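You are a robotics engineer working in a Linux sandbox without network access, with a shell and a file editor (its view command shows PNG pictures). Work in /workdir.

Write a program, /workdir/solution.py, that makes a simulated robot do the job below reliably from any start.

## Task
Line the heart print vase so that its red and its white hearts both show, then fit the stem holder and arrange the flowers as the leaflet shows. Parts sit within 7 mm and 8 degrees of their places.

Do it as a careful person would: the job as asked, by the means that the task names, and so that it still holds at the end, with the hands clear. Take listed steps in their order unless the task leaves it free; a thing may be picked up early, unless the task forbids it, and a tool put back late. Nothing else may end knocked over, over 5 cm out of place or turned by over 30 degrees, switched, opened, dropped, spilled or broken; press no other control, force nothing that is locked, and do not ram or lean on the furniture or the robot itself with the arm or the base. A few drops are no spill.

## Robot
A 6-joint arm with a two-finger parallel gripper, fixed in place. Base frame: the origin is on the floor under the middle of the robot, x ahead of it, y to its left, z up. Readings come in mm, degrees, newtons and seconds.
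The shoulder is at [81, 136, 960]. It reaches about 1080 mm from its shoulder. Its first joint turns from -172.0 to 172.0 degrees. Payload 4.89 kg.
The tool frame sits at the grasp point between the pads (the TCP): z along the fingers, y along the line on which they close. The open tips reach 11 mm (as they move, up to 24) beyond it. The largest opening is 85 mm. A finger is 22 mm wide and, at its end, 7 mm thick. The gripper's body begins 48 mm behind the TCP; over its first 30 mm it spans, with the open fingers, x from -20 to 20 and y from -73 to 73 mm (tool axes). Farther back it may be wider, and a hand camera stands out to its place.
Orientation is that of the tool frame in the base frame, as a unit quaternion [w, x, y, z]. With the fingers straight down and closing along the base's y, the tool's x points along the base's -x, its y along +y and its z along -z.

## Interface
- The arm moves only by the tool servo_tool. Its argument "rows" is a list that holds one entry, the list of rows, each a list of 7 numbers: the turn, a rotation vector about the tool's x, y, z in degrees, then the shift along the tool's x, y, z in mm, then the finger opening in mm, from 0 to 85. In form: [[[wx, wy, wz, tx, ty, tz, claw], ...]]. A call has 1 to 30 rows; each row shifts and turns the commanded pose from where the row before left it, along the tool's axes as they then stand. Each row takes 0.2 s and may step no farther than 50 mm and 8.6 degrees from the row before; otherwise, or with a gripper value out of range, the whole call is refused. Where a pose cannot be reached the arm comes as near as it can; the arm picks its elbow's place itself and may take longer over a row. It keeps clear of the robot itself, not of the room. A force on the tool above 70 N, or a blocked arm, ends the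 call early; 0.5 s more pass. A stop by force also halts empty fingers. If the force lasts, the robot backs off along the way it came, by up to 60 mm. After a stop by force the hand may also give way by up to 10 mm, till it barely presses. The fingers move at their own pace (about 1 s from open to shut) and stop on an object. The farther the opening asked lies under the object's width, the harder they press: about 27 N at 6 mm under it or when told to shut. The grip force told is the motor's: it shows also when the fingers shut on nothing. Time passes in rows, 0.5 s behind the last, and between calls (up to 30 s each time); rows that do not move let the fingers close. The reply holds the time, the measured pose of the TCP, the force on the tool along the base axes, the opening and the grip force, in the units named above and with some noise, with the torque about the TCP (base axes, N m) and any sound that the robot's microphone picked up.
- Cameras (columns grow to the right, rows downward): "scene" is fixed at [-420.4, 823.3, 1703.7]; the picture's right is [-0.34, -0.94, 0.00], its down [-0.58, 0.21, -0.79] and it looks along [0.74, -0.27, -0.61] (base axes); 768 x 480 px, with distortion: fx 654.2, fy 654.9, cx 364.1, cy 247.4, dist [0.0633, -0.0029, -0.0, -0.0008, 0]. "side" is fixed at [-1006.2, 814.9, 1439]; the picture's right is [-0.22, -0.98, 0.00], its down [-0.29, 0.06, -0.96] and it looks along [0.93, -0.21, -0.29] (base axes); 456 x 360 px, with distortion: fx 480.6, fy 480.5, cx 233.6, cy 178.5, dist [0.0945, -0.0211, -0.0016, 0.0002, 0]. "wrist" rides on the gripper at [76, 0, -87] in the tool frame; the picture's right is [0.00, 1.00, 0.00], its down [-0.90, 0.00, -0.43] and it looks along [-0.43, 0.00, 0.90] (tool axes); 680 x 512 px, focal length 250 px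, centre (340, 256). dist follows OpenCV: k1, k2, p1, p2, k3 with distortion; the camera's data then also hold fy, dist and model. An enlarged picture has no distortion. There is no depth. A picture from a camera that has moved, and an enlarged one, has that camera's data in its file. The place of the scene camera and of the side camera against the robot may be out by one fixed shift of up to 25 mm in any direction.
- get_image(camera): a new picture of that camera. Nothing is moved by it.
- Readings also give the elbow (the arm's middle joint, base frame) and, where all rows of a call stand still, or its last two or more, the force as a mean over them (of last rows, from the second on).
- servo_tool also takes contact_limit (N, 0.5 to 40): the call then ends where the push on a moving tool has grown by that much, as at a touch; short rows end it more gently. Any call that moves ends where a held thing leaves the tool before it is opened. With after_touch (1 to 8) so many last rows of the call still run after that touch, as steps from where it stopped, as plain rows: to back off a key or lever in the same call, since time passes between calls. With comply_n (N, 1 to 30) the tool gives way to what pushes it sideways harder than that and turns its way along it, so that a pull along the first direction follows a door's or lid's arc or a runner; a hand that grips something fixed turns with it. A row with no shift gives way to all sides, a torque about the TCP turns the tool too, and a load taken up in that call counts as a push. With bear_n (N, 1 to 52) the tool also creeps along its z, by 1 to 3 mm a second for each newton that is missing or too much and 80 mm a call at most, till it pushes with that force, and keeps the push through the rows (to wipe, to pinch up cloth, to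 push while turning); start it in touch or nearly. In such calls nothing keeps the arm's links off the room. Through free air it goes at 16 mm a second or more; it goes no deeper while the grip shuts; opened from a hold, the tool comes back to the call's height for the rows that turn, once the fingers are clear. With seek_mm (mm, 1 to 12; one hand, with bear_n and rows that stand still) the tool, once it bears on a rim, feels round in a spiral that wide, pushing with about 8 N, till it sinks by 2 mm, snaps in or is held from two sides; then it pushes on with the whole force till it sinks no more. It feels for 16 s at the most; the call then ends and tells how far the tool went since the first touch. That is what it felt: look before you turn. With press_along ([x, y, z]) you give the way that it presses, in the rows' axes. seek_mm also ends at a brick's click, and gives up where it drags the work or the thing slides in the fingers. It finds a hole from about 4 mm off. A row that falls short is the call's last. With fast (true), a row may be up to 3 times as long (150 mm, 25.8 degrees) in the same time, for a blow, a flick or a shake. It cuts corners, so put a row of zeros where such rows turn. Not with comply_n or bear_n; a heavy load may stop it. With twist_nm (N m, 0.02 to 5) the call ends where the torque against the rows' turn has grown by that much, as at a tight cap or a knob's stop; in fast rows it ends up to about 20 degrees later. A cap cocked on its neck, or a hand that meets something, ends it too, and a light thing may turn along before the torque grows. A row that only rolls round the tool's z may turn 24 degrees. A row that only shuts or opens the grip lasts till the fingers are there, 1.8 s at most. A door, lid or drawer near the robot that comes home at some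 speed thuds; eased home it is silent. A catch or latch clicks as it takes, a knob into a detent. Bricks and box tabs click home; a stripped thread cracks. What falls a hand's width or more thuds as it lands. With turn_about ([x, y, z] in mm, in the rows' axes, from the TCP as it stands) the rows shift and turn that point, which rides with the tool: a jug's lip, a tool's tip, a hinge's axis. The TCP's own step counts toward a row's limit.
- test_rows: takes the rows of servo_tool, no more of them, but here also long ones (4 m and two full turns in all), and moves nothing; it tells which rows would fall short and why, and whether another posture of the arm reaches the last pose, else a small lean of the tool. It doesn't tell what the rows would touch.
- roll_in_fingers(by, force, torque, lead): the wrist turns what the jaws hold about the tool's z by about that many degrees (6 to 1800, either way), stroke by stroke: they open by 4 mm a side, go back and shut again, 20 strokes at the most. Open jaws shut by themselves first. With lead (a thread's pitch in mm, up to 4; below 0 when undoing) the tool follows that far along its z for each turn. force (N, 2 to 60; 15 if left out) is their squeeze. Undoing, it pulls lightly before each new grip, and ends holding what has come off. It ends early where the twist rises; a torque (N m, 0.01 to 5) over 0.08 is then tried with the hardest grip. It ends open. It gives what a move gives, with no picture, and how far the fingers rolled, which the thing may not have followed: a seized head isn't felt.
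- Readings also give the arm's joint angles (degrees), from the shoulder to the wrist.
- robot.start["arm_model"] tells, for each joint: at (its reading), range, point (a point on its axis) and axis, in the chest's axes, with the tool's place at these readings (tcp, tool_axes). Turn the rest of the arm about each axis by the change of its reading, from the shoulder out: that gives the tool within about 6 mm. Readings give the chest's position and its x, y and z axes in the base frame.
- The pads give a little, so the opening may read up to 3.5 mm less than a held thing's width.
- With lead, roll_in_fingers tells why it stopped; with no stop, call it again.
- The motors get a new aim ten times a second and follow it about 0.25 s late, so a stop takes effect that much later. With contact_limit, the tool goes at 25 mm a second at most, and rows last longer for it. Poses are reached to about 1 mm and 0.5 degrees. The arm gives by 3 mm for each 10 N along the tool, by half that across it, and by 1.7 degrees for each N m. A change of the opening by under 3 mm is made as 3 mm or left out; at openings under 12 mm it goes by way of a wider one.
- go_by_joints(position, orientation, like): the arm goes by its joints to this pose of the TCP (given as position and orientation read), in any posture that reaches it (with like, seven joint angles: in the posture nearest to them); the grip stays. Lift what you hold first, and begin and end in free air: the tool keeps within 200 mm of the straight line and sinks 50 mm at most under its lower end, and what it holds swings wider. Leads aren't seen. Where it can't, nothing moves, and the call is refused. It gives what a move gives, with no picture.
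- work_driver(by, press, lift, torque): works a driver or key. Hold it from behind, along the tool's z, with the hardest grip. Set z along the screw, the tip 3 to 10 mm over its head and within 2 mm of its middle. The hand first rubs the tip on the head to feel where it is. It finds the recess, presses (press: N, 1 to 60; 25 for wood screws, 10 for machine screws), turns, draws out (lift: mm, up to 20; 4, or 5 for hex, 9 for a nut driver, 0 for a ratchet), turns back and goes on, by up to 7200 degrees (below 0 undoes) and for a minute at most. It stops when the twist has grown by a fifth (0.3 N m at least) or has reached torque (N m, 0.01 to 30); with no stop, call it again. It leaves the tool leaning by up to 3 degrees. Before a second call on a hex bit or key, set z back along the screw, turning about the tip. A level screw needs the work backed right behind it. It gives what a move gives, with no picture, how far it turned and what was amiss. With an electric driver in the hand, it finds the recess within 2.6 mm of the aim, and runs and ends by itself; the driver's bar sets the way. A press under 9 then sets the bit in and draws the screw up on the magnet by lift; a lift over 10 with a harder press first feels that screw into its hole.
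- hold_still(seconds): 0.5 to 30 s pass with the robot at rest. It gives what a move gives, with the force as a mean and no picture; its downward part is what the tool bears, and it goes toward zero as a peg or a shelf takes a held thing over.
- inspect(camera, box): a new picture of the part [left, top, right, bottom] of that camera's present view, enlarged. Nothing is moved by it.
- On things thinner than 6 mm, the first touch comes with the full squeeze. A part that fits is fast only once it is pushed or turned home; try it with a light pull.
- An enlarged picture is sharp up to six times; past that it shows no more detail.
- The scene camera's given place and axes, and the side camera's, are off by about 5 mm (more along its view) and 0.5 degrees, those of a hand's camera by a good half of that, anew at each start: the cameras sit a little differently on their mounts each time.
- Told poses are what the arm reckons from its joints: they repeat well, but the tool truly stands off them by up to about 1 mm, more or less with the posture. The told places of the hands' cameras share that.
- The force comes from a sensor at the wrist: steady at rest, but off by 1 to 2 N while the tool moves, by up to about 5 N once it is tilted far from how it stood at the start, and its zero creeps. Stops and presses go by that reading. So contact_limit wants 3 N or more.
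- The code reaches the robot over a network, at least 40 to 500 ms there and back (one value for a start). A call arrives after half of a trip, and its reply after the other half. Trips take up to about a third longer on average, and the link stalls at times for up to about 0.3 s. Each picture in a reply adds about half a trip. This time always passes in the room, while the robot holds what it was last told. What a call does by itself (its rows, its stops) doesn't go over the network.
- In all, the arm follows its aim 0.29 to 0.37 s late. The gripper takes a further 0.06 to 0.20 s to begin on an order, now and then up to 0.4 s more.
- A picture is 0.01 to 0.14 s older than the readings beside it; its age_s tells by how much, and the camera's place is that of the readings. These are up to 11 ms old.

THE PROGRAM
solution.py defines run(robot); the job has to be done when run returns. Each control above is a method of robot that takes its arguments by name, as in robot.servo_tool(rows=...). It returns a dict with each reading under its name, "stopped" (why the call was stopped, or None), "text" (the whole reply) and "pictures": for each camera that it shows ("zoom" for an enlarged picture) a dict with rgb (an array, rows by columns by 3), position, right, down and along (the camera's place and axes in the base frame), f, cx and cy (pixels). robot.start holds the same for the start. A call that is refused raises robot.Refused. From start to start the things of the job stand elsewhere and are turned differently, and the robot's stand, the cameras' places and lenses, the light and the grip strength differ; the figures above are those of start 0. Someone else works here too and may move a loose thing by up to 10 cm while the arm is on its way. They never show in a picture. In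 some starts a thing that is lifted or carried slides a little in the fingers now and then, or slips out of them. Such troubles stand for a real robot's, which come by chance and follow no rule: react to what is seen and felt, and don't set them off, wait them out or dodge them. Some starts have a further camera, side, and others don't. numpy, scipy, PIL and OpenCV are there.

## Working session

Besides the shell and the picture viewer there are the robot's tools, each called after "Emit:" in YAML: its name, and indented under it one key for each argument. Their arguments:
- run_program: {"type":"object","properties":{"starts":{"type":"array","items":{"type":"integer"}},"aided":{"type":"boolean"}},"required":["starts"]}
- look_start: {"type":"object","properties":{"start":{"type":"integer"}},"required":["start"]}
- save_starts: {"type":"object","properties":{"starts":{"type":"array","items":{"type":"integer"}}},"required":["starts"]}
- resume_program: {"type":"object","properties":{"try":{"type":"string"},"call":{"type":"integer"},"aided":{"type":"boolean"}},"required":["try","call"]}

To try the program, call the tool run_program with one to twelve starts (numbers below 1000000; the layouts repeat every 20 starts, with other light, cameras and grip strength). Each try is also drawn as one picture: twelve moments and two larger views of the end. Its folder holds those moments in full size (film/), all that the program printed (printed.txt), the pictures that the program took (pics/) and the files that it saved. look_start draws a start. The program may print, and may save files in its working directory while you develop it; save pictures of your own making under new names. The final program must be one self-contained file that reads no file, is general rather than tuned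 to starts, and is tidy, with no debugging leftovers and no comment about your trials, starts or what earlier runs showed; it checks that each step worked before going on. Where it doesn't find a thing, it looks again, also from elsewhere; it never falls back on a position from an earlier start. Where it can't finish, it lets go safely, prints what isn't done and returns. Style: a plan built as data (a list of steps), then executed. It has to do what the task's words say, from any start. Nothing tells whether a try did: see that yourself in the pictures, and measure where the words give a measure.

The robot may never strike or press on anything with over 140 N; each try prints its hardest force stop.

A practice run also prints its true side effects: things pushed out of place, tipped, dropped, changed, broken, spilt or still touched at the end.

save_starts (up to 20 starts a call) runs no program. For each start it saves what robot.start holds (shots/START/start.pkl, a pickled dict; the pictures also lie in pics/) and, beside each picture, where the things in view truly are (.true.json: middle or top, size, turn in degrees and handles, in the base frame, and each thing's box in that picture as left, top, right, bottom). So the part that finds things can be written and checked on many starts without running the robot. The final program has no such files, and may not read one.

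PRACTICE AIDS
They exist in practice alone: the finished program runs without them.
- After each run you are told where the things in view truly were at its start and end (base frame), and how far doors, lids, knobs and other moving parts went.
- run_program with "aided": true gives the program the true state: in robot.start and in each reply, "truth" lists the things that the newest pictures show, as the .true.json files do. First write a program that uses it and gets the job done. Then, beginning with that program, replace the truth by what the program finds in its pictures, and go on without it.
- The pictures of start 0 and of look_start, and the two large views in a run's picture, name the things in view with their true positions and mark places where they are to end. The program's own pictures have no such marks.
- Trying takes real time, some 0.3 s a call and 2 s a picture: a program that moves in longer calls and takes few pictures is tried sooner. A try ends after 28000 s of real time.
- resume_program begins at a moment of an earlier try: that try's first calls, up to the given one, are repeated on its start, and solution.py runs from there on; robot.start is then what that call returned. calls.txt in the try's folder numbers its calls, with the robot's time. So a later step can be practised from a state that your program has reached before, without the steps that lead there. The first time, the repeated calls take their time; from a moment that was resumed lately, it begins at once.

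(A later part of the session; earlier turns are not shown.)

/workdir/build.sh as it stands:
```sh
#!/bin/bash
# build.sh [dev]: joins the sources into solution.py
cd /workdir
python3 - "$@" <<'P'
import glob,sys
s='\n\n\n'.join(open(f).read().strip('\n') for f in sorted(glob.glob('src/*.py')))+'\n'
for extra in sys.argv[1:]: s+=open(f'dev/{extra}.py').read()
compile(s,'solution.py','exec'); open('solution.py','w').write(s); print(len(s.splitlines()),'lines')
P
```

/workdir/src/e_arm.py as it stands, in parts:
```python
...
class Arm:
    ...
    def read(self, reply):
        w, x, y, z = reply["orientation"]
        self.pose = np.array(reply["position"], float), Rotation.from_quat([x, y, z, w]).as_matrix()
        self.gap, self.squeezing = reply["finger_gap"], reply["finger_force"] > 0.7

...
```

Emit:
run_program:
  starts: [109,110,111,112,113,114]

```text
start 109: the program ran to its end; ended at 379 s after 261 calls; force stops 0; side effects: none; picture: runs/050_start109/film.png
truly, at the start (base frame, mm): heart print vase middle [552.0, 660.0, 833.0], turned 51.0 degrees; pink card liner middle [388.0, 834.0, 831.0], turned -49.0 degrees; stem holder middle [308.0, 765.0, 796.0], turned -49.0 degrees; heart pick middle [697.0, 527.0, 864.0], turned -56.0 degrees; red rose middle [653.0, 590.0, 847.0], turned -56.0 degrees; white rosebud middle [551.0, 519.0, 831.0], turned -56.0 degrees; red rose middle [738.0, 466.0, 847.0], turned -56.0 degrees; pink rosebud middle [593.0, 458.0, 831.0], turned -56.0 degrees; red rose middle [603.0, 556.0, 848.0], turned -56.0 degrees; white rosebud middle [635.0, 397.0, 831.0], turned -56.0 degrees; red rose middle [685.0, 430.0, 848.0], turned -56.0 degrees; pink rosebud middle [643.0, 493.0, 831.0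], turned -56.0 degrees
truly, at the end (base frame, mm): heart print vase middle [552.0, 660.0, 833.0], turned 51.0 degrees; pink card liner middle [553.0, 660.0, 836.0], turned -53.0 degrees; stem holder middle [553.0, 661.0, 903.0], turned -39.0 degrees; heart pick middle [550.0, 661.0, 994.0], turned -39.0 degrees; red rose middle [526.0, 626.0, 960.0], turned -60.0 degrees; white rosebud middle [515.0, 656.0, 944.0], turned -51.0 degrees; red rose middle [518.0, 688.0, 960.0], turned -93.0 degrees; pink rosebud middle [549.0, 699.0, 944.0], turned -109.0 degrees; red rose middle [587.0, 634.0, 960.0], turned -42.0 degrees; white rosebud middle [590.0, 666.0, 944.0], turned 43.0 degrees; red rose middle [581.0, 695.0, 960.0], turned -25.0 degrees; pink rosebud middle [555.0, 623.0, 944.0], turned -97.0 degrees
truly, parts that move: butterfly box flap turns from 0 (shut) to 95 (open) degrees: -0 at the start, -0 to -0 on the way, -0 at the end; easel strut turns from 0 (shut) to 45 (open) degrees: 45.2 at the start, 45.2 to 45.2 on the way, 45.2 at the end
All done.

start 110: the program ran to its end; ended at 406 s after 264 calls; force stops 0; side effects: none; picture: runs/050_start110/film.png
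truly, at the start (base frame, mm): heart print vase middle [481.0, 692.0, 833.0], turned 22.0 degrees; pink card liner middle [394.0, 807.0, 831.0], turned -49.0 degrees; stem holder middle [314.0, 737.0, 796.0], turned -49.0 degrees; heart pick middle [678.0, 538.0, 864.0], turned -31.0 degrees; red rose middle [612.0, 577.0, 847.0], turned -31.0 degrees; white rosebud middle [549.0, 470.0, 831.0], turned -31.0 degrees; red rose middle [740.0, 500.0, 847.0], turned -31.0 degrees; pink rosebud middle [612.0, 433.0, 831.0], turned -31.0 degrees; red rose middle [580.0, 525.0, 848.0], turned -31.0 degrees; white rosebud middle [676.0, 394.0, 831.0], turned -31.0 degrees; red rose middle [708.0, 446.0, 848.0], turned -31.0 degrees; pink rosebud middle [643.0, 484.0, 831.0], turned -31.0 degrees
truly, at the end (base frame, mm): heart print vase middle [481.0, 692.0, 833.0], turned 22.0 degrees; pink card liner middle [482.0, 692.0, 835.0], turned -47.0 degrees; stem holder middle [482.0, 692.0, 903.0], turned -33.0 degrees; heart pick middle [480.0, 691.0, 994.0], turned -33.0 degrees; red rose middle [445.0, 714.0, 960.0], turned -66.0 degrees; white rosebud middle [520.0, 699.0, 944.0], turned 60.0 degrees; red rose middle [459.0, 654.0, 960.0], turned 35.0 degrees; pink rosebud middle [473.0, 729.0, 944.0], turned -94.0 degrees; red rose middle [506.0, 728.0, 960.0], turned 1.0 degrees; white rosebud middle [445.0, 683.0, 944.0], turned -63.0 degrees; red rose middle [518.0, 667.0, 960.0], turned 35.0 degrees; pink rosebud middle [489.0, 654.0, 944.0], turned 37.0 degrees
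truly, parts that move: butterfly box flap turns from 0 (shut) to 95 (open) degrees: -0 at the start, -0 to -0 on the way, -0 at the end; easel strut turns from 0 (shut) to 45 (open) degrees: 45.2 at the start, 45.2 to 45.2 on the way, 45.2 at the end
All done.

start 111: the program ran to its end; ended at 369 s after 253 calls; force stops 0; side effects: none; picture: runs/050_start111/film.png
truly, at the start (base frame, mm): heart print vase middle [517.0, 645.0, 833.0], turned 43.0 degrees; pink card liner middle [401.0, 827.0, 831.0], turned -37.0 degrees; stem holder middle [337.0, 742.0, 796.0], turned -37.0 degrees; heart pick middle [675.0, 549.0, 864.0], turned -30.0 degrees; red rose middle [608.0, 587.0, 847.0], turned -30.0 degrees; white rosebud middle [548.0, 478.0, 831.0], turned -30.0 degrees; red rose middle [739.0, 513.0, 847.0], turned -30.0 degrees; pink rosebud middle [611.0, 442.0, 831.0], turned -30.0 degrees; red rose middle [577.0, 533.0, 848.0], turned -30.0 degrees; white rosebud middle [677.0, 405.0, 831.0], turned -30.0 degrees; red rose middle [707.0, 457.0, 848.0], turned -30.0 degrees; pink rosebud middle [642.0, 495.0, 831.0], turned -30.0 degrees
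truly, at the end (base frame, mm): heart print vase middle [517.0, 645.0, 833.0], turned 43.0 degrees; pink card liner middle [516.0, 646.0, 835.0], turned -39.0 degrees; stem holder middle [516.0, 646.0, 903.0], turned -39.0 degrees; heart pick middle [516.0, 648.0, 994.0], turned -39.0 degrees; red rose middle [481.0, 671.0, 960.0], turned -135.0 degrees; white rosebud middle [554.0, 650.0, 944.0], turned 54.0 degrees; red rose middle [489.0, 611.0, 960.0], turned 38.0 degrees; pink rosebud middle [511.0, 684.0, 944.0], turned -98.0 degrees; red rose middle [543.0, 680.0, 960.0], turned -53.0 degrees; white rosebud middle [478.0, 641.0, 944.0], turned -52.0 degrees; red rose middle [549.0, 617.0, 960.0], turned 15.0 degrees; pink rosebud middle [520.0, 607.0, 944.0], turned 21.0 degrees
truly, parts that move: butterfly box flap turns from 0 (shut) to 95 (open) degrees: -0 at the start, -0 to -0 on the way, -0 at the end
All done.

start 112: the program ran to its end; ended at 366 s after 261 calls; force stops 0; side effects: none; picture: runs/050_start112/film.png
truly, at the start (base frame, mm): heart print vase middle [499.0, 663.0, 833.0], turned 21.0 degrees; pink card liner middle [433.0, 815.0, 831.0], turned -36.0 degrees; stem holder middle [371.0, 729.0, 796.0], turned -36.0 degrees; heart pick middle [700.0, 546.0, 864.0], turned -37.0 degrees; red rose middle [638.0, 592.0, 847.0], turned -37.0 degrees; white rosebud middle [565.0, 492.0, 831.0], turned -37.0 degrees; red rose middle [759.0, 501.0, 847.0], turned -37.0 degrees; pink rosebud middle [623.0, 447.0, 830.0], turned -37.0 degrees; red rose middle [601.0, 543.0, 848.0], turned -37.0 degrees; white rosebud middle [683.0, 403.0, 831.0], turned -37.0 degrees; red rose middle [720.0, 451.0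, 848.0], turned -37.0 degrees; pink rosebud middle [660.0, 496.0, 831.0], turned -37.0 degrees
truly, at the end (base frame, mm): heart print vase middle [499.0, 663.0, 833.0], turned 21.0 degrees; pink card liner middle [500.0, 662.0, 835.0], turned -37.0 degrees; stem holder middle [500.0, 662.0, 903.0], turned -36.0 degrees; heart pick middle [497.0, 662.0, 994.0], turned -35.0 degrees; red rose middle [464.0, 687.0, 960.0], turned -119.0 degrees; white rosebud middle [538.0, 668.0, 944.0], turned 55.0 degrees; red rose middle [475.0, 626.0, 960.0], turned 32.0 degrees; pink rosebud middle [492.0, 700.0, 944.0], turned -97.0 degrees; red rose middle [526.0, 697.0, 960.0], turned -46.0 degrees; white rosebud middle [462.0, 655.0, 944.0], turned -37.0 degrees; red rose middle [534.0, 635.0, 960.0], turned 38.0 degrees; pink rosebud middle [505.0, 624.0, 944.0], turned 28.0 degrees
truly, parts that move: butterfly box flap turns from 0 (shut) to 95 (open) degrees: -0 at the start, -0 to -0 on the way, -0 at the end
All done.

start 113: the program ran to its end; ended at 402 s after 288 calls; force stops 0; side effects: none; picture: runs/050_start113/film.png
truly, at the start (base frame, mm): heart print vase middle [494.0, 669.0, 833.0], turned 51.0 degrees; pink card liner middle [360.0, 860.0, 831.0], turned -43.0 degrees; stem holder middle [287.0, 783.0, 796.0], turned -43.0 degrees; heart pick middle [695.0, 543.0, 864.0], turned -48.0 degrees; red rose middle [643.0, 599.0, 847.0], turned -48.0 degrees; white rosebud middle [551.0, 515.0, 831.0], turned -48.0 degrees; red rose middle [743.0, 487.0, 847.0], turned -48.0 degrees; pink rosebud middle [601.0, 461.0, 831.0], turned -48.0 degrees; red rose middle [597.0, 558.0, 848.0], turned -48.0 degrees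; white rosebud middle [651.0, 405.0, 831.0], turned -48.0 degrees; red rose middle [696.0, 445.0, 848.0], turned -48.0 degrees; pink rosebud middle [646.0, 501.0, 831.0], turned -48.0 degrees
truly, at the end (base frame, mm): heart print vase middle [494.0, 669.0, 833.0], turned 52.0 degrees; pink card liner middle [494.0, 668.0, 836.0], turned -58.0 degrees; stem holder middle [495.0, 669.0, 903.0], turned -36.0 degrees; heart pick middle [495.0, 666.0, 994.0], turned -36.0 degrees; red rose middle [459.0, 694.0, 960.0], turned -114.0 degrees; white rosebud middle [533.0, 674.0, 944.0], turned 51.0 degrees; red rose middle [470.0, 633.0, 960.0], turned 19.0 degrees; pink rosebud middle [488.0, 707.0, 944.0], turned -114.0 degrees; red rose middle [521.0, 704.0, 960.0], turned -38.0 degrees; white rosebud middle [457.0, 664.0, 944.0], turned -45.0 degrees; red rose middle [529.0, 642.0, 960.0], turned 9.0 degrees; pink rosebud middle [500.0, 631.0, 944.0], turned 32.0 degrees
truly, parts that move: butterfly box flap turns from 0 (shut) to 95 (open) degrees: -0 at the start, -0 to -0 on the way, -0 at the end
All done.

start 114: the program ran to its end; ended at 467 s after 286 calls; force stops 0; side effects: none; picture: runs/050_start114/film.png
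truly, at the start (base frame, mm): heart print vase middle [498.0, 699.0, 833.0], turned 32.0 degrees; pink card liner middle [396.0, 812.0, 831.0], turned -45.0 degrees; stem holder middle [322.0, 736.0, 796.0], turned -45.0 degrees; heart pick middle [709.0, 535.0, 864.0], turned -50.0 degrees; red rose middle [659.0, 594.0, 847.0], turned -50.0 degrees; white rosebud middle [564.0, 514.0, 831.0], turned -51.0 degrees; red rose middle [755.0, 478.0, 847.0], turned -50.0 degrees; pink rosebud middle [611.0, 457.0, 831.0], turned -50.0 degrees; red rose middle [612.0, 555.0, 848.0], turned -51.0 degrees; white rosebud middle [659.0, 400.0, 831.0], turned -50.0 degrees; red rose middle [706.0, 438.0, 848.0], turned -51.0 degrees; pink rosebud middle [658.0, 496.0, 831.0], turned -51.0 degrees
truly, at the end (base frame, mm): heart print vase middle [498.0, 699.0, 833.0], turned 32.0 degrees; pink card liner middle [498.0, 699.0, 836.0], turned -48.0 degrees; stem holder middle [499.0, 698.0, 903.0], turned -35.0 degrees; heart pick middle [500.0, 696.0, 994.0], turned -35.0 degrees; red rose middle [462.0, 722.0, 960.0], turned -65.0 degrees; white rosebud middle [537.0, 704.0, 944.0], turned 55.0 degrees; red rose middle [476.0, 661.0, 960.0], turned 11.0 degrees; pink rosebud middle [491.0, 736.0, 944.0], turned -101.0 degrees; red rose middle [523.0, 734.0, 960.0], turned -40.0 degrees; white rosebud middle [461.0, 693.0, 944.0], turned -47.0 degrees; red rose middle [534.0, 673.0, 960.0], turned 8.0 degrees; pink rosebud middle [506.0, 661.0, 944.0], turned 24.0 degrees
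truly, parts that move: butterfly box flap turns from 0 (shut) to 95 (open) degrees: -0 at the start, -0 to -0 on the way, -0 at the end
Trying to line the vase with the pink liner: it slipped out of the fingers.
Trying to fit the stem holder: it slipped out of the fingers.
All done.
```

```bash
cd /workdir && cat > dev/t55.py <<'E'
import glob,re,numpy as np,collections,sys
out=collections.defaultdict(list)
for d in sorted(glob.glob(sys.argv[1])):
    try: T=open(d+'/log.txt').read().splitlines()
    except: continue
    for i,l in enumerate(T):
        if '> route' in l:
            nxt=T[i+1] if i+1<len(T) else ''
            m=re.search(r'travel<(\w+)',nxt); g=re.search(r' g +([\d.]+) +([\d.]+)',nxt)
            if not m or not g or float(g.group(2))<3: continue
            P=[np.array(p.split(),float) for p in re.findall(r'\[([^\]]*)\]',l)]
            a=[(p[0]+p[1])/2**.5-650 for p in P]; t=re.search(r'\(([\d.]+)s\)',l)
            out[m.group(1)].append((min(a),len(P),float(t.group(1)) if t else 0))
for k,v in out.items():
    a=np.array(v); print(k,len(a),'edge distance pct',np.percentile(a[:,0],[0,5,25,50,75]).round(),'via pts',np.bincount(a[:,1].astype(int)),'max cpu',a[:,2].max())
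E
python3 dev/t55.py 'runs/050_*'; grep -n -B6 -A14 '!!!' runs/050_start114/log.txt | cut -c1-170
```

```text
over_vase 13 edge distance pct [100. 116. 135. 162. 172.] via pts [ 0  1 11  1] max cpu 0.9
see_held_stem 22 edge distance pct [42. 42. 43. 50. 69.] via pts [0 8 7 5 2] max cpu 2.1
aim 63 edge distance pct [ 35.  39.  84. 141. 178.] via pts [ 0  7 22 29  2  3] max cpu 2.6
75- 29   41.6 settle<pick<line_vase              1 [392.5 805.4 895.5] F [-0.9  0.8 -0.7] g 85.3 0.0  
76- 30   42.8 settle<pick<line_vase              1 [392.1 807.1 894.3] F [-1.   0.6 -0.4] g 85.3 0.1  
77- 31   44.7 grip<pick<line_vase                3 [391.9 807.  895.2] F [-0.5  1.2  1.5] g 70.9 4.5  
78- 32   46.9 line_vase                          6 [391.7 807.1 944.5] F [-0.6  0.3 -1.4] g 70.9 4.5  
79-       > route [ 545.  790. 1107.] [ 493.  694. 1058.] (0.6s)
80- 33   49.0 travel<over_vase<line_vase         9 [ 475.8  797.9 1033.1] F [-0.9  0.9 -0.7] g 70.6 4.0 stopped in row 4: the held thing left the tool; the commanded pose
81:!!! Slipped('it slipped out of the fingers')
82- 34   50.5 grip<recover                       3 [ 475.7  797.9 1033.1] F [-1.   0.5 -0.6] g 70.6 4.2  
83- 35   53.3 feel<recover                       9 [ 475.4  797.9 1072.9] F [-1.2  0.8 -0.9] g 70.6 4.6  
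84-=== step 1 line_vase [] after call 35 wall 47s cpu 5s
85-       > route [ 493.  694. 1058.] 
86- 36   54.8 travel<over_vase<line_vase         3 [ 494.5  694.5 1058.1] F [-0.7  0.9 -1.4] g 70.6 3.9  
87- 37        look<see_held_part<over_vase       inspect [161, 79, 512, 344]
88-       > fit liner_edges [ 498.9  699.6 1056.3] d[-0.  -0.2 -0.5] turn[0.  0.7 0. ] q=0.45 
89-       > fit liner_edges [ 498.   699.  1055.2] d[-0.9 -0.8 -1.6] turn[0.1 0.7 0. ] q=0.87 
90-       > fit liner_edges [ 498.5  699.1 1054.8] d[ 0.5  0.1 -0.4] turn[0.1 0.  0. ] q=0.78 
91-       > fit liner_edges [ 498.1  698.9 1055.2] d[-0.9 -0.9 -1.7] turn[-3.9  3.7  0. ] q=0.88 
92-       > fit liner_edges [ 498.5  699.2 1054.8] d[ 0.4  0.2 -0.4] turn[ 0.1 -0.   0. ] q=0.78 
93-       > fit liner_edges [ 498.   699.1 1055.2] d[-1.  -0.7 -1.6] turn[ 4.1 -2.2  0. ] q=0.85 
94-       > fit liner_edges [ 498.5  699.2 1054.8] d[ 0.5  0.1 -0.4] turn[0.2 0.  0. ] q=0.77 
95-       > fit liner_edges [ 497.4  698.6 1055.2] d[-1.6 -1.2 -1.6] turn[-8.6  6.8  0. ] q=0.93 
--
145-       > fit holder_edges [321.6 737.1 804. ] d[ 0.3  0.3 -0. ] turn[0.1 0.1 0.9] q=0.86 
146- 57   86.9 grip<pick<fit_holder               3 [317.6 727.4 833. ] F [-0.7  0.2 -0.5] g 21.6 28.6  
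147- 58   89.1 fit_holder                         6 [317.4 727.6 884. ] F [-0.5  0.  -1.1] g 20.9 0.7  
148-       > best_turn yaw -35 (1.7s)
149-       > route [ 429.  671. 1010.] [496. 689. 996.] (0.6s)
150- 59   92.2 travel<over_vase<fit_holder        7 [322.8 724.6 889.2] F [-0.8  0.4 -1.1] g 14.0 0.0 stopped in row 1: the held thing left the tool; the commanded pose i
151:!!! Slipped('it slipped out of the fingers')
152- 60   93.8 grip<recover                       3 [323.  724.6 889.2] F [-0.6  0.4 -1.3] g 14.0 0.1  
153- 61   95.7 grip<recover                       3 [323.  724.6 889.2] F [-0.5  0.5 -1.4] g 33.8 0.1  
154- 62   98.4 feel<recover                       9 [322.9 724.7 929. ] F [-0.6  0.7 -1.1] g 33.8 0.0  
155-=== step 2 fit_holder [] after call 62 wall 87s cpu 9s
156-       > route [296. 676. 960.] 
157- 63  100.4 travel<view<find                   2 [295.9 676.9 959.5] F [-0.4  0.9 -0.6] g 85.3 0.1  
158- 64        look<view<find                     inspect [271, 164, 415, 273]
159-       > fit holder_edges [321.3 736.5 804.2] d[-0.3 -0.6  0.2] turn[-0.   0.1  0.7] q=0.98 
160-       > fit holder_edges [321.3 736.5 804.2] d[ 0.7 -0.4  0.2] turn[ 0.   0.1 -0. ] q=0.98 
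161-       > fit holder_edges [322.  738.2 795.2] d[ 0.4  1.1 -0.8] turn[-0.   0.  -0.7] q=0.26 
162-       > fit holder_edges [323.1 742.5 796.8] d[ 0.2 -0.   0.8] turn[ 0.1  0.  -0.1] q=0.46 
163-       > fit holder_edges [319.1 738.5 911. ] d[-2.5  1.4  0. ] turn[-0.   0.  -0.6] q=0.10 
164-       > fit holder_edges [313.9 719.4 910.8] d[-0.2  0.1 -0.2] turn[-0.  -0.   2.1] q=0.23 
165-       > fit holder_edges [318.2 736.7 917. ] d[-3.4 -0.4 -0. ] turn[ 0.  -0.  -0.2] q=0.05 
```

```bash
cd /workdir && ./build.sh && awk 'length>100 {print FILENAME": "FNR}' solution.py; python3 /tmp/unused.py; python3 -m pyflakes solution.py 2>&1 | head; grep -n "open(\|pickle\|truth\|imwrite\|\.save(" solution.py; grep -n "print(" solution.py; grep -n "#" solution.py | grep -v "^.*# ----" | cut -c1-170; rm -rf dev/src_050; cp -r src dev/src_050; cp solution.py dev/solution_050.py.txt; cat /tmp/check.py | head -50
```

```text
1809 lines
unused ['_', '__init__', 'run']
vase_edges {'view', 'pose'}
shadows frame x
shadows __init__ x
shadows __init__ y
shadows ring_sum y
shadows ring_sum x
shadows unpack x
shadows residuals x
shadows hand_boxes y
shadows block_balls x
shadows block_balls y
shadows stem_balls x
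shadows read x
shadows read y
python3.13: No module named pyflakes
319:def heart_print(view, rims):
343:    hearts = np.mean([heart_print(v, grid.points + z * UP) for v in views], 0)
1105:            return max(heart_print(v, pose[0][None])[0] for v in views) > 0.07
1795:            print(f"Trying to {name}: {trouble}.")
1807:            print("Not done:", "; ".join(name for name, _, _ in PLAN[number:]))
1809:    print("All done.")
29:# The holder's origin is the middle of its flange's top face.
35:ENGAGED = 9.0   # a stem whose tip is this deep is in its hole
436:    length: float       # from the stem's tip to the top of the head
437:    neck: float         # from the tip to where the head's colour begins
438:    collar: float       # the radius there
439:    head: float         # half the head's width
440:    squeeze: float      # the opening that holds it
441:    hold: float = 12.0  # how far below its top it is held
491:    brightened = 3 * rgb    # a head may stand in the hand's shadow
614:    if kind.stem_colour == "green":     # light from warm surroundings dulls the green
911:        def cost(way):      # a load is best kept away from the table's near edge
951:    heights: list       # that its origin has on whatever it may stand on, the likeliest first
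959:    source: int         # the number of its hole in the block
960:    state: str = "waiting"  # or "taken", "lost", "lying", "planted"
961:    neck: float = 0.0   # the neck's shift that the camera shows at a fresh grip
1019:        # A picture that shows nothing of what is sought can make the sums on it fail, too.
1032:        self.sure = False   # whether the held stem's pose in the hand has just been confirmed
1154:            if quality < 0.75:      # it may not be level
1177:            for thing, pose in known:       # a false lead is forgotten
1353:                self.in_hand = before   # its firm grip is steadier than the pictures
1388:        near_side = 0.7 * axes[:, 0]    # a touch swings the liner's foot away from the robot
1422:            if angle_between(lean, UP) > 1.5:       # its high side rests on the lip
1688:                stem.state = "lost"     # till it has been seen in its hole
1693:            if stem.misses > 1 and abs(depth) < 8:      # the touch shows where the tip is
1774:# The leaflet's view from above: angles run anticlockwise from the heart's long axis.
import numpy as np
# vase xy, liner xyz, holder xyz yaw, heart xyz yaw, reds, whites, pinks (from the run's reply)
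D={
94:((498,699),(499,699,836),(498,698,903,-34),(499,696,994,-34),[(461,722),(474,662),(522,736),(534,672)],[(536,704),(461,692)],[(492,736),(505,661)]),
95:((528,676),(528,676,836),(529,676,903,-38),(528,679,994,-38),[(493,702),(501,642),(556,710),(562,648)],[(567,679),(491,671)],[(524,714),(533,638)]),
96:((503,707),(504,706,836),(503,706,903,-35),(501,706,994,-35),[(467,730),(478,670),(527,743),(538,679)],[(541,712),(466,698)],[(498,744),(509,668)]),
97:((479,688),(478,689,835),(479,689,903,-36),(481,689,994,-36),[(442,714),(454,653),(503,726),(513,663)],[(517,694),(441,682)],[(471,727),(484,651)]),
98:((520,639),(521,638,836),(520,638,903,-40),(518,637,994,-40),[(488,667),(494,604),(549,672),(553,609)],[(559,641),(482,634)],[(517,677),(523,600)]),
99:((503,702),(503,701,836),(504,702,903,-34),(501,702,994,-34),[(468,726),(479,666),(529,738),(539,676)],[(542,707),(466,696)],[(497,739),(511,664)]),
100:((543,657),(543,657,835),(543,656,903,-39),(543,654,994,-39),[(508,682),(515,623),(570,691),(575,628)],[(581,659),(505,652)],[(539,695),(546,618)]),
101:((534,692),(533,692,836),(534,692,903,-38),(533,695,994,-38),[(508,657),(499,718),(569,667),(560,727)],[(496,687),(572,696)],[(530,730),(538,654)]),
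102:((485,709),(485,709,836),(486,709,903,-35),(487,707,994,-32),[(449,733),(462,673),(511,745),(521,683)],[(524,715),(448,703)],[(479,747),(492,672)]),
103:((560,692),(560,692,836),(561,692,903,-39),(558,692,994,-39),[(526,718),(535,657),(588,726),(595,664)],[(599,695),(523,688)],[(557,730),(565,654)]),
104:((479,668),(478,668,836),(479,667,903,-36),(477,668,994,-35),[(451,632),(442,691),(513,640),(503,703)],[(441,660),(516,673)],[(471,705),(484,629)]),
105:((532,653),(532,653,836),(532,653,903,-38),(529,653,994,-35),[(496,679),(504,620),(559,687),(566,626)],[(570,659),(494,649)],[(527,691),(535,615)])}
s=np.sin(np.radians(18))
for k,(v,l,h,p,R,W,P) in D.items():
    c=np.array(h[:2]); worst=0
    for pts,angs,L in((R,(0,90,180,270),169),(W,(45,225),135),(P,(135,315),135)):
        r=26.3+(L/2-33)*s
        for a in angs:
            q=c+r*np.array([np.cos(np.radians(h[3]+a)),np.sin(np.radians(h[3]+a))])
            worst=max(worst,min(np.linalg.norm(q-x) for x in np.array(pts)))
    print(k,'liner %.1f holder %.1f heart %.1f mm %d deg, worst flower %.1f mm'%(np.linalg.norm(np.subtract(l[:2],v)),np.linalg.norm(c-v),np.linalg.norm(c-p[:2]),p[3]-h[3],worst))
```

```bash
cd /workdir && cat src/d_stems.py
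```

```text
# ---------------------------------------------------------------- flowers and heart pick

@dataclass(frozen=True)
class Kind:
    name: str
    colour: str
    length: float       # from the stem's tip to the top of the head
    neck: float         # from the tip to where the head's colour begins
    collar: float       # the radius there
    head: float         # half the head's width
    squeeze: float      # the opening that holds it
    hold: float = 12.0  # how far below its top it is held
    stem_colour: str = "green"

    @property
    def bare(self):
        return self.length - 58


ROSE = Kind("red rose", "red", 169.0, 137.7, 10.3, 19.0, 24.0)
PINK_BUD = Kind("pink rosebud", "pink", 135.0, 107.5, 8.5, 15.5, 20.0)
WHITE_BUD = Kind("white rosebud", "white", 135.0, 107.5, 8.5, 15.5, 20.0)
HEART = Kind("heart pick", "red", 201.0, 160.5, 4.0, 25.0, 44.0, 15.0, "pale")
BUNCH = [HEART] + 2 * [WHITE_BUD] + 2 * [PINK_BUD] + 4 * [ROSE]
BLOCK_HOLES = np.array([[x, y, 0.0] for y in (-62, 0, 62) for x in (-75, 0, 75)])


def ramp(value, low, high):
    return np.clip((value - low) / (high - low), 0, 1)


def greenness(rgb):
    r, g, b = np.moveaxis(rgb + 4, -1, 0)
    return 1 - np.maximum(r, b) / g


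def likeness(rgb, colour):
    """How much each pixel looks like a colour, from 0 to 1."""
    r, g, b = np.moveaxis(rgb + 4, -1, 0)
    if colour == "green":
        return ramp(greenness(rgb), 0.08, 0.22)
    if colour == "red":
        return ramp(g / r, 0.42, 0.3)
    if colour == "pink":
        return ramp(g / r, 0.3, 0.4) * ramp(r * b / g ** 2, 1.15, 1.35)
    low, high = np.minimum(np.minimum(r, g), b), np.maximum(np.maximum(r, g), b)
    if colour == "white":
        return ramp(low / high, 0.6, 0.75)
    return ramp(low, 20, 120)


def head_points(kind):
    """Points well inside the head; a stem's origin is its tip, and z runs up the stem."""
    if kind is HEART:
        return np.array([[0, 0, kind.length - drop] for drop in (12, 18, 24, 30)], float)
    return np.vstack([circle(7, kind.length - drop, 3) for drop in (11, 22)])


def head_colour(view, pose, kind):
    """A white head takes on the hue of what lights it, so it is told by not being red or pink."""
    rgb = view.sample(view.project(placed(pose, head_points(kind)))).mean(0)
    brightened = 3 * rgb    # a head may stand in the hand's shadow
    shares = {colour: likeness(brightened, colour) for colour in ("red", "pink")} | {"white": 0.3}
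    return max(shares, key=shares.get)


def standing_scores(grid, views):
    """For each kind, how much it seems to stand upright in the block at each cell."""
    floor = TABLE + BLOCK_FLOOR

    def swept(view, colour, points):
        image = likeness(view.rgb, colour)
        return np.mean([view.sample(view.project(grid.points + point), image)
                        * view.inside(view.project(grid.points + point)) for point in points], 0)

    bare = [z * UP for z in TABLE + BLOCK_HEIGHT + np.arange(3, 50, 9)]
    stem = np.mean([swept(v, "green", bare) for v in views], 0)
    scores = {}
    for kind in set(BUNCH):
        heads = [swept(v, kind.colour, head_points(kind) + floor * UP) for v in views]
        scores[kind] = np.min(heads, 0) ** 2 if kind is HEART else stem * np.mean(heads, 0)
    return scores


def find_block(grid, views, kinds=None, yaws=range(-90, 90, 2)):
    """The block's pose at its holes' floor, the kinds in its holes, and each hole's score.

    `kinds` maps the numbers of the filled holes to their kinds, where these are known.
    """
    scores = {kind: cv2.blur(cv2.dilate(np.float32(score), np.ones((3, 3))), (3, 3))
              for kind, score in standing_scores(grid, views).items()}
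    anything = np.max(list(scores.values()), 0)
    maps = ({hole: scores[kind] for hole, kind in kinds.items()} if kinds
            else dict.fromkeys(range(len(BLOCK_HOLES)), anything))
    yaw, cell = grid.best_pattern(list(maps.values()), BLOCK_HOLES[list(maps)], yaws)
    pose = grid.points[cell] + (TABLE + BLOCK_FLOOR) * UP, turn(yaw * UP)
    table = np.array([[grid.read_at(scores[kind], offset)[cell] for kind in BUNCH]
                      for offset in BLOCK_HOLES @ pose[1].T])
    if not kinds:
        kinds = {hole: BUNCH[i] for hole, i in zip(*linear_sum_assignment(-table))}
    return pose, kinds, {hole: table[hole, BUNCH.index(kind)] for hole, kind in kinds.items()}


def stick_image(view, kind):
    """How much each pixel looks like a thin stem of this kind."""
    image = likeness(view.rgb, kind.stem_colour)
    return ramp(cv2.morphologyEx(image, cv2.MORPH_TOPHAT, np.ones((21, 21))), 0.1, 0.4)


def presence(views, pose, kind, sunk):
    """How much a stem seems to be at a pose, from 0 to 1; the worst view does not count.

    A stem that is `sunk` in a hole has play there, and is looked for more loosely.
    """
    stick = placed(pose, np.arange(sunk + 3, kind.neck - 15, 4)[:, None] * UP)
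    shares = []
    for view in views:
        size = int((8 if sunk else 2) * view.scale(pose[0])) | 1
        image = cv2.dilate(stick_image(view, kind), np.ones((size, size)))
        head = view.sample(view.project(placed(pose, head_points(kind))))
        pixels = view.project(stick)
        shares.append(np.mean(view.sample(pixels, image) * view.inside(pixels))
                      * min(1.0, 0.3 + likeness(head, kind.colour).mean()))
    return np.mean(sorted(shares)[1:])


def find_lying(grid, views, kind, ground):
    """The likeliest pose of a stem that lies on level ground."""
    axes = frame(np.array([1, 0, 0.04 if kind is HEART else 0.1]), LEVEL[1])
    stations = np.arange(-15, kind.length - 6, 6)
    marks = (ground + 2) * UP + stations[:, None] * axes[:, 2]
    sticks = [stick_image(view, kind) for view in views]
    heads = [likeness(view.rgb, kind.colour) - stick for view, stick in zip(views, sticks)]
    gaps = [-stick for stick in sticks]
    scores = []
    for station, mark in zip(stations, marks):
        images = gaps if station < 0 else sticks if station < kind.neck else heads
        scores.append(sum(np.multiply(*grid.flatten(view, mark[2], image))
                          for view, image in zip(views, images)))
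    yaw, cell = grid.best_pattern(scores, marks, np.arange(0, 360, 1.5))
    return grid.points[cell] + (ground + 2) * UP, turn(yaw * UP) @ axes


def heart_body():
    """The puffed heart on top of its stick."""
    u = np.radians(np.arange(-80, 130, 7))
    lobe = np.column_stack([10.6 + 13.6 * np.cos(u) + 2.5 * np.sin(u), 0 * u, 1 + 15.4 * np.sin(u)])
    rim = np.vstack([lobe, lobe * [-1, 1, 1], [[0, 0, -27.8]]])
    return np.vstack([rim * np.cos(w) + [0, 7.9 * np.sin(w), HEART.length - 17.5]
                      for w in np.radians(np.arange(-75, 76, 15))])


def heart_edges(view, pose):
    points, tangents = outline(view, pose, heart_body(), 90)
    out = np.abs(points[:, 0])
    keep = (out > 14) | ((out > 4) & (points[:, 2] < HEART.length - 25))
    return points[keep], tangents[keep]


def fit_heart(view, pose, rises):
    """The upright heart's pose, and the share of its outline that is seen."""
    fits, slack = [], (1.5, 1.5, 0.4, 1.5, 1.5, 15)
    for rise, yaw in itertools.product(rises, (0, -15, 15)):
        guess = pose[0] + rise * UP, pose[1] @ turn(yaw * UP)
        fits.append(fit([view], heart_edges, guess, slack, (6, 4, 2.5, 1.5, 1)))
        if fits[-1][1] > 0.93:
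            break
    return max(fits, key=lambda found: found[1])


def trace(view, stem, kind, end, swing):
    """Follows a stem from its neck to where it ends in the picture.

    `end` is how far from the tip it should end, `swing` how far that end may be off.
    Gives the end and the neck, both on the plane through the supposed stem that faces
    the camera, and the share of the stem that was seen.
    """
    tip, axis = stem[0], stem[1][:, 2]
    side = unit(np.cross(axis, view.eye - tip))
    step, last = 0.25, kind.bare if kind.stem_colour == "green" else end + 60
    along = np.arange(end - 1.7 * swing - 5, last, step)
    across = np.arange(-swing - 12, swing + 12.01, step)
    rgb = view.sample(view.project(tip + along[:, None, None] * axis + across[:, None] * side))
    strip = likeness(rgb, kind.stem_colour)
    if kind.stem_colour == "green":     # light from warm surroundings dulls the green
        green = greenness(rgb)
        beside = np.percentile(green, 70, axis=1, keepdims=True)
        strip = np.maximum(strip, ramp(green, -0.15, -0.03) * ramp(green - beside, 0.1, 0.22))
    core = ndimage.uniform_filter1d(strip, 15, axis=1)
    ridge = core - 0.5 * (np.roll(core, 16, 1) + np.roll(core, -16, 1))

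    def columns(at_end, at_head, rows):
        share = (along[rows] - end) / (kind.length - kind.hold - end)
        offsets = np.multiply.outer(at_end, 1 - share) + np.multiply.outer(at_head, share)
        return np.clip(np.round((offsets - across[0]) / step).astype(int), 0, len(across) - 1)

    at_end, at_head = np.meshgrid(np.arange(-swing, swing + 0.1, step), np.arange(-5, 5.1, step))
    rows = np.flatnonzero(along > end + 3)[::5]
    score = ridge[rows, columns(at_end, at_head, rows)].mean(-1)
    best = np.unravel_index(ndimage.gaussian_filter(score, 1).argmax(), score.shape)
    at_end, at_head = at_end[best], at_head[best]

    rows = np.arange(len(along))
    line = columns(at_end, at_head, rows)
    middle = ndimage.uniform_filter1d(strip, 7, axis=1)[rows, line]
    level = np.percentile(middle[along > end], 75 if kind.stem_colour == "green" else 30)
    on = np.minimum(middle, level) * (ridge[rows, line] > 0.05 * level)
    gain = on - 0.5 * level
    first = np.cumsum(np.where((gain < 0) & (along > end + swing + 4), 0.05 * gain, gain)).argmin()
    seen = float(np.mean(on[first:] > max(0.5 * level, 0.2))) * (0 < first < len(along) - 80)
    head = tip + (kind.length - kind.hold) * axis + at_head * side
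    return tip + along[first] * axis + across[line[first]] * side, head, seen


def ray_to_plane(view, point, origin, normal):
    ray = point - view.eye
    return view.eye + ray * ((origin - view.eye) @ normal) / (ray @ normal)


def ray_to_sphere(view, point, centre, radius):
    """The far point where the line of sight through `point` meets a sphere."""
    ray = unit(point - view.eye)
    nearest = view.eye + ray * ((centre - view.eye) @ ray)
    return nearest + ray * np.sqrt(max(radius ** 2 - np.sum((nearest - centre) ** 2), 0))


def neck_shift(view, tip, axis, kind):
    """How much farther up a supposed stem than expected its colour gives way to the head's."""
    side, sight = unit(np.cross(axis, view.eye - tip)), unit(view.eye - tip - kind.neck * axis)
    hidden = kind.collar * (sight @ axis) / np.linalg.norm(np.cross(sight, axis))
    shifts = np.arange(-18, 18, 0.2)
    points = tip + (kind.neck - hidden + shifts)[:, None] * axis
    across = np.linspace(-1.2, 1.2, 9)[:, None] * side
    rgb = view.sample(view.project(points[:, None] + across)).mean(1)
    hue = np.clip(np.log((rgb[:, 1] + 4) / (rgb[:, 0] + 4)), -0.7, 0.7)
    return shifts[ndimage.gaussian_filter1d(hue, 4, order=1).argmin()]
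```

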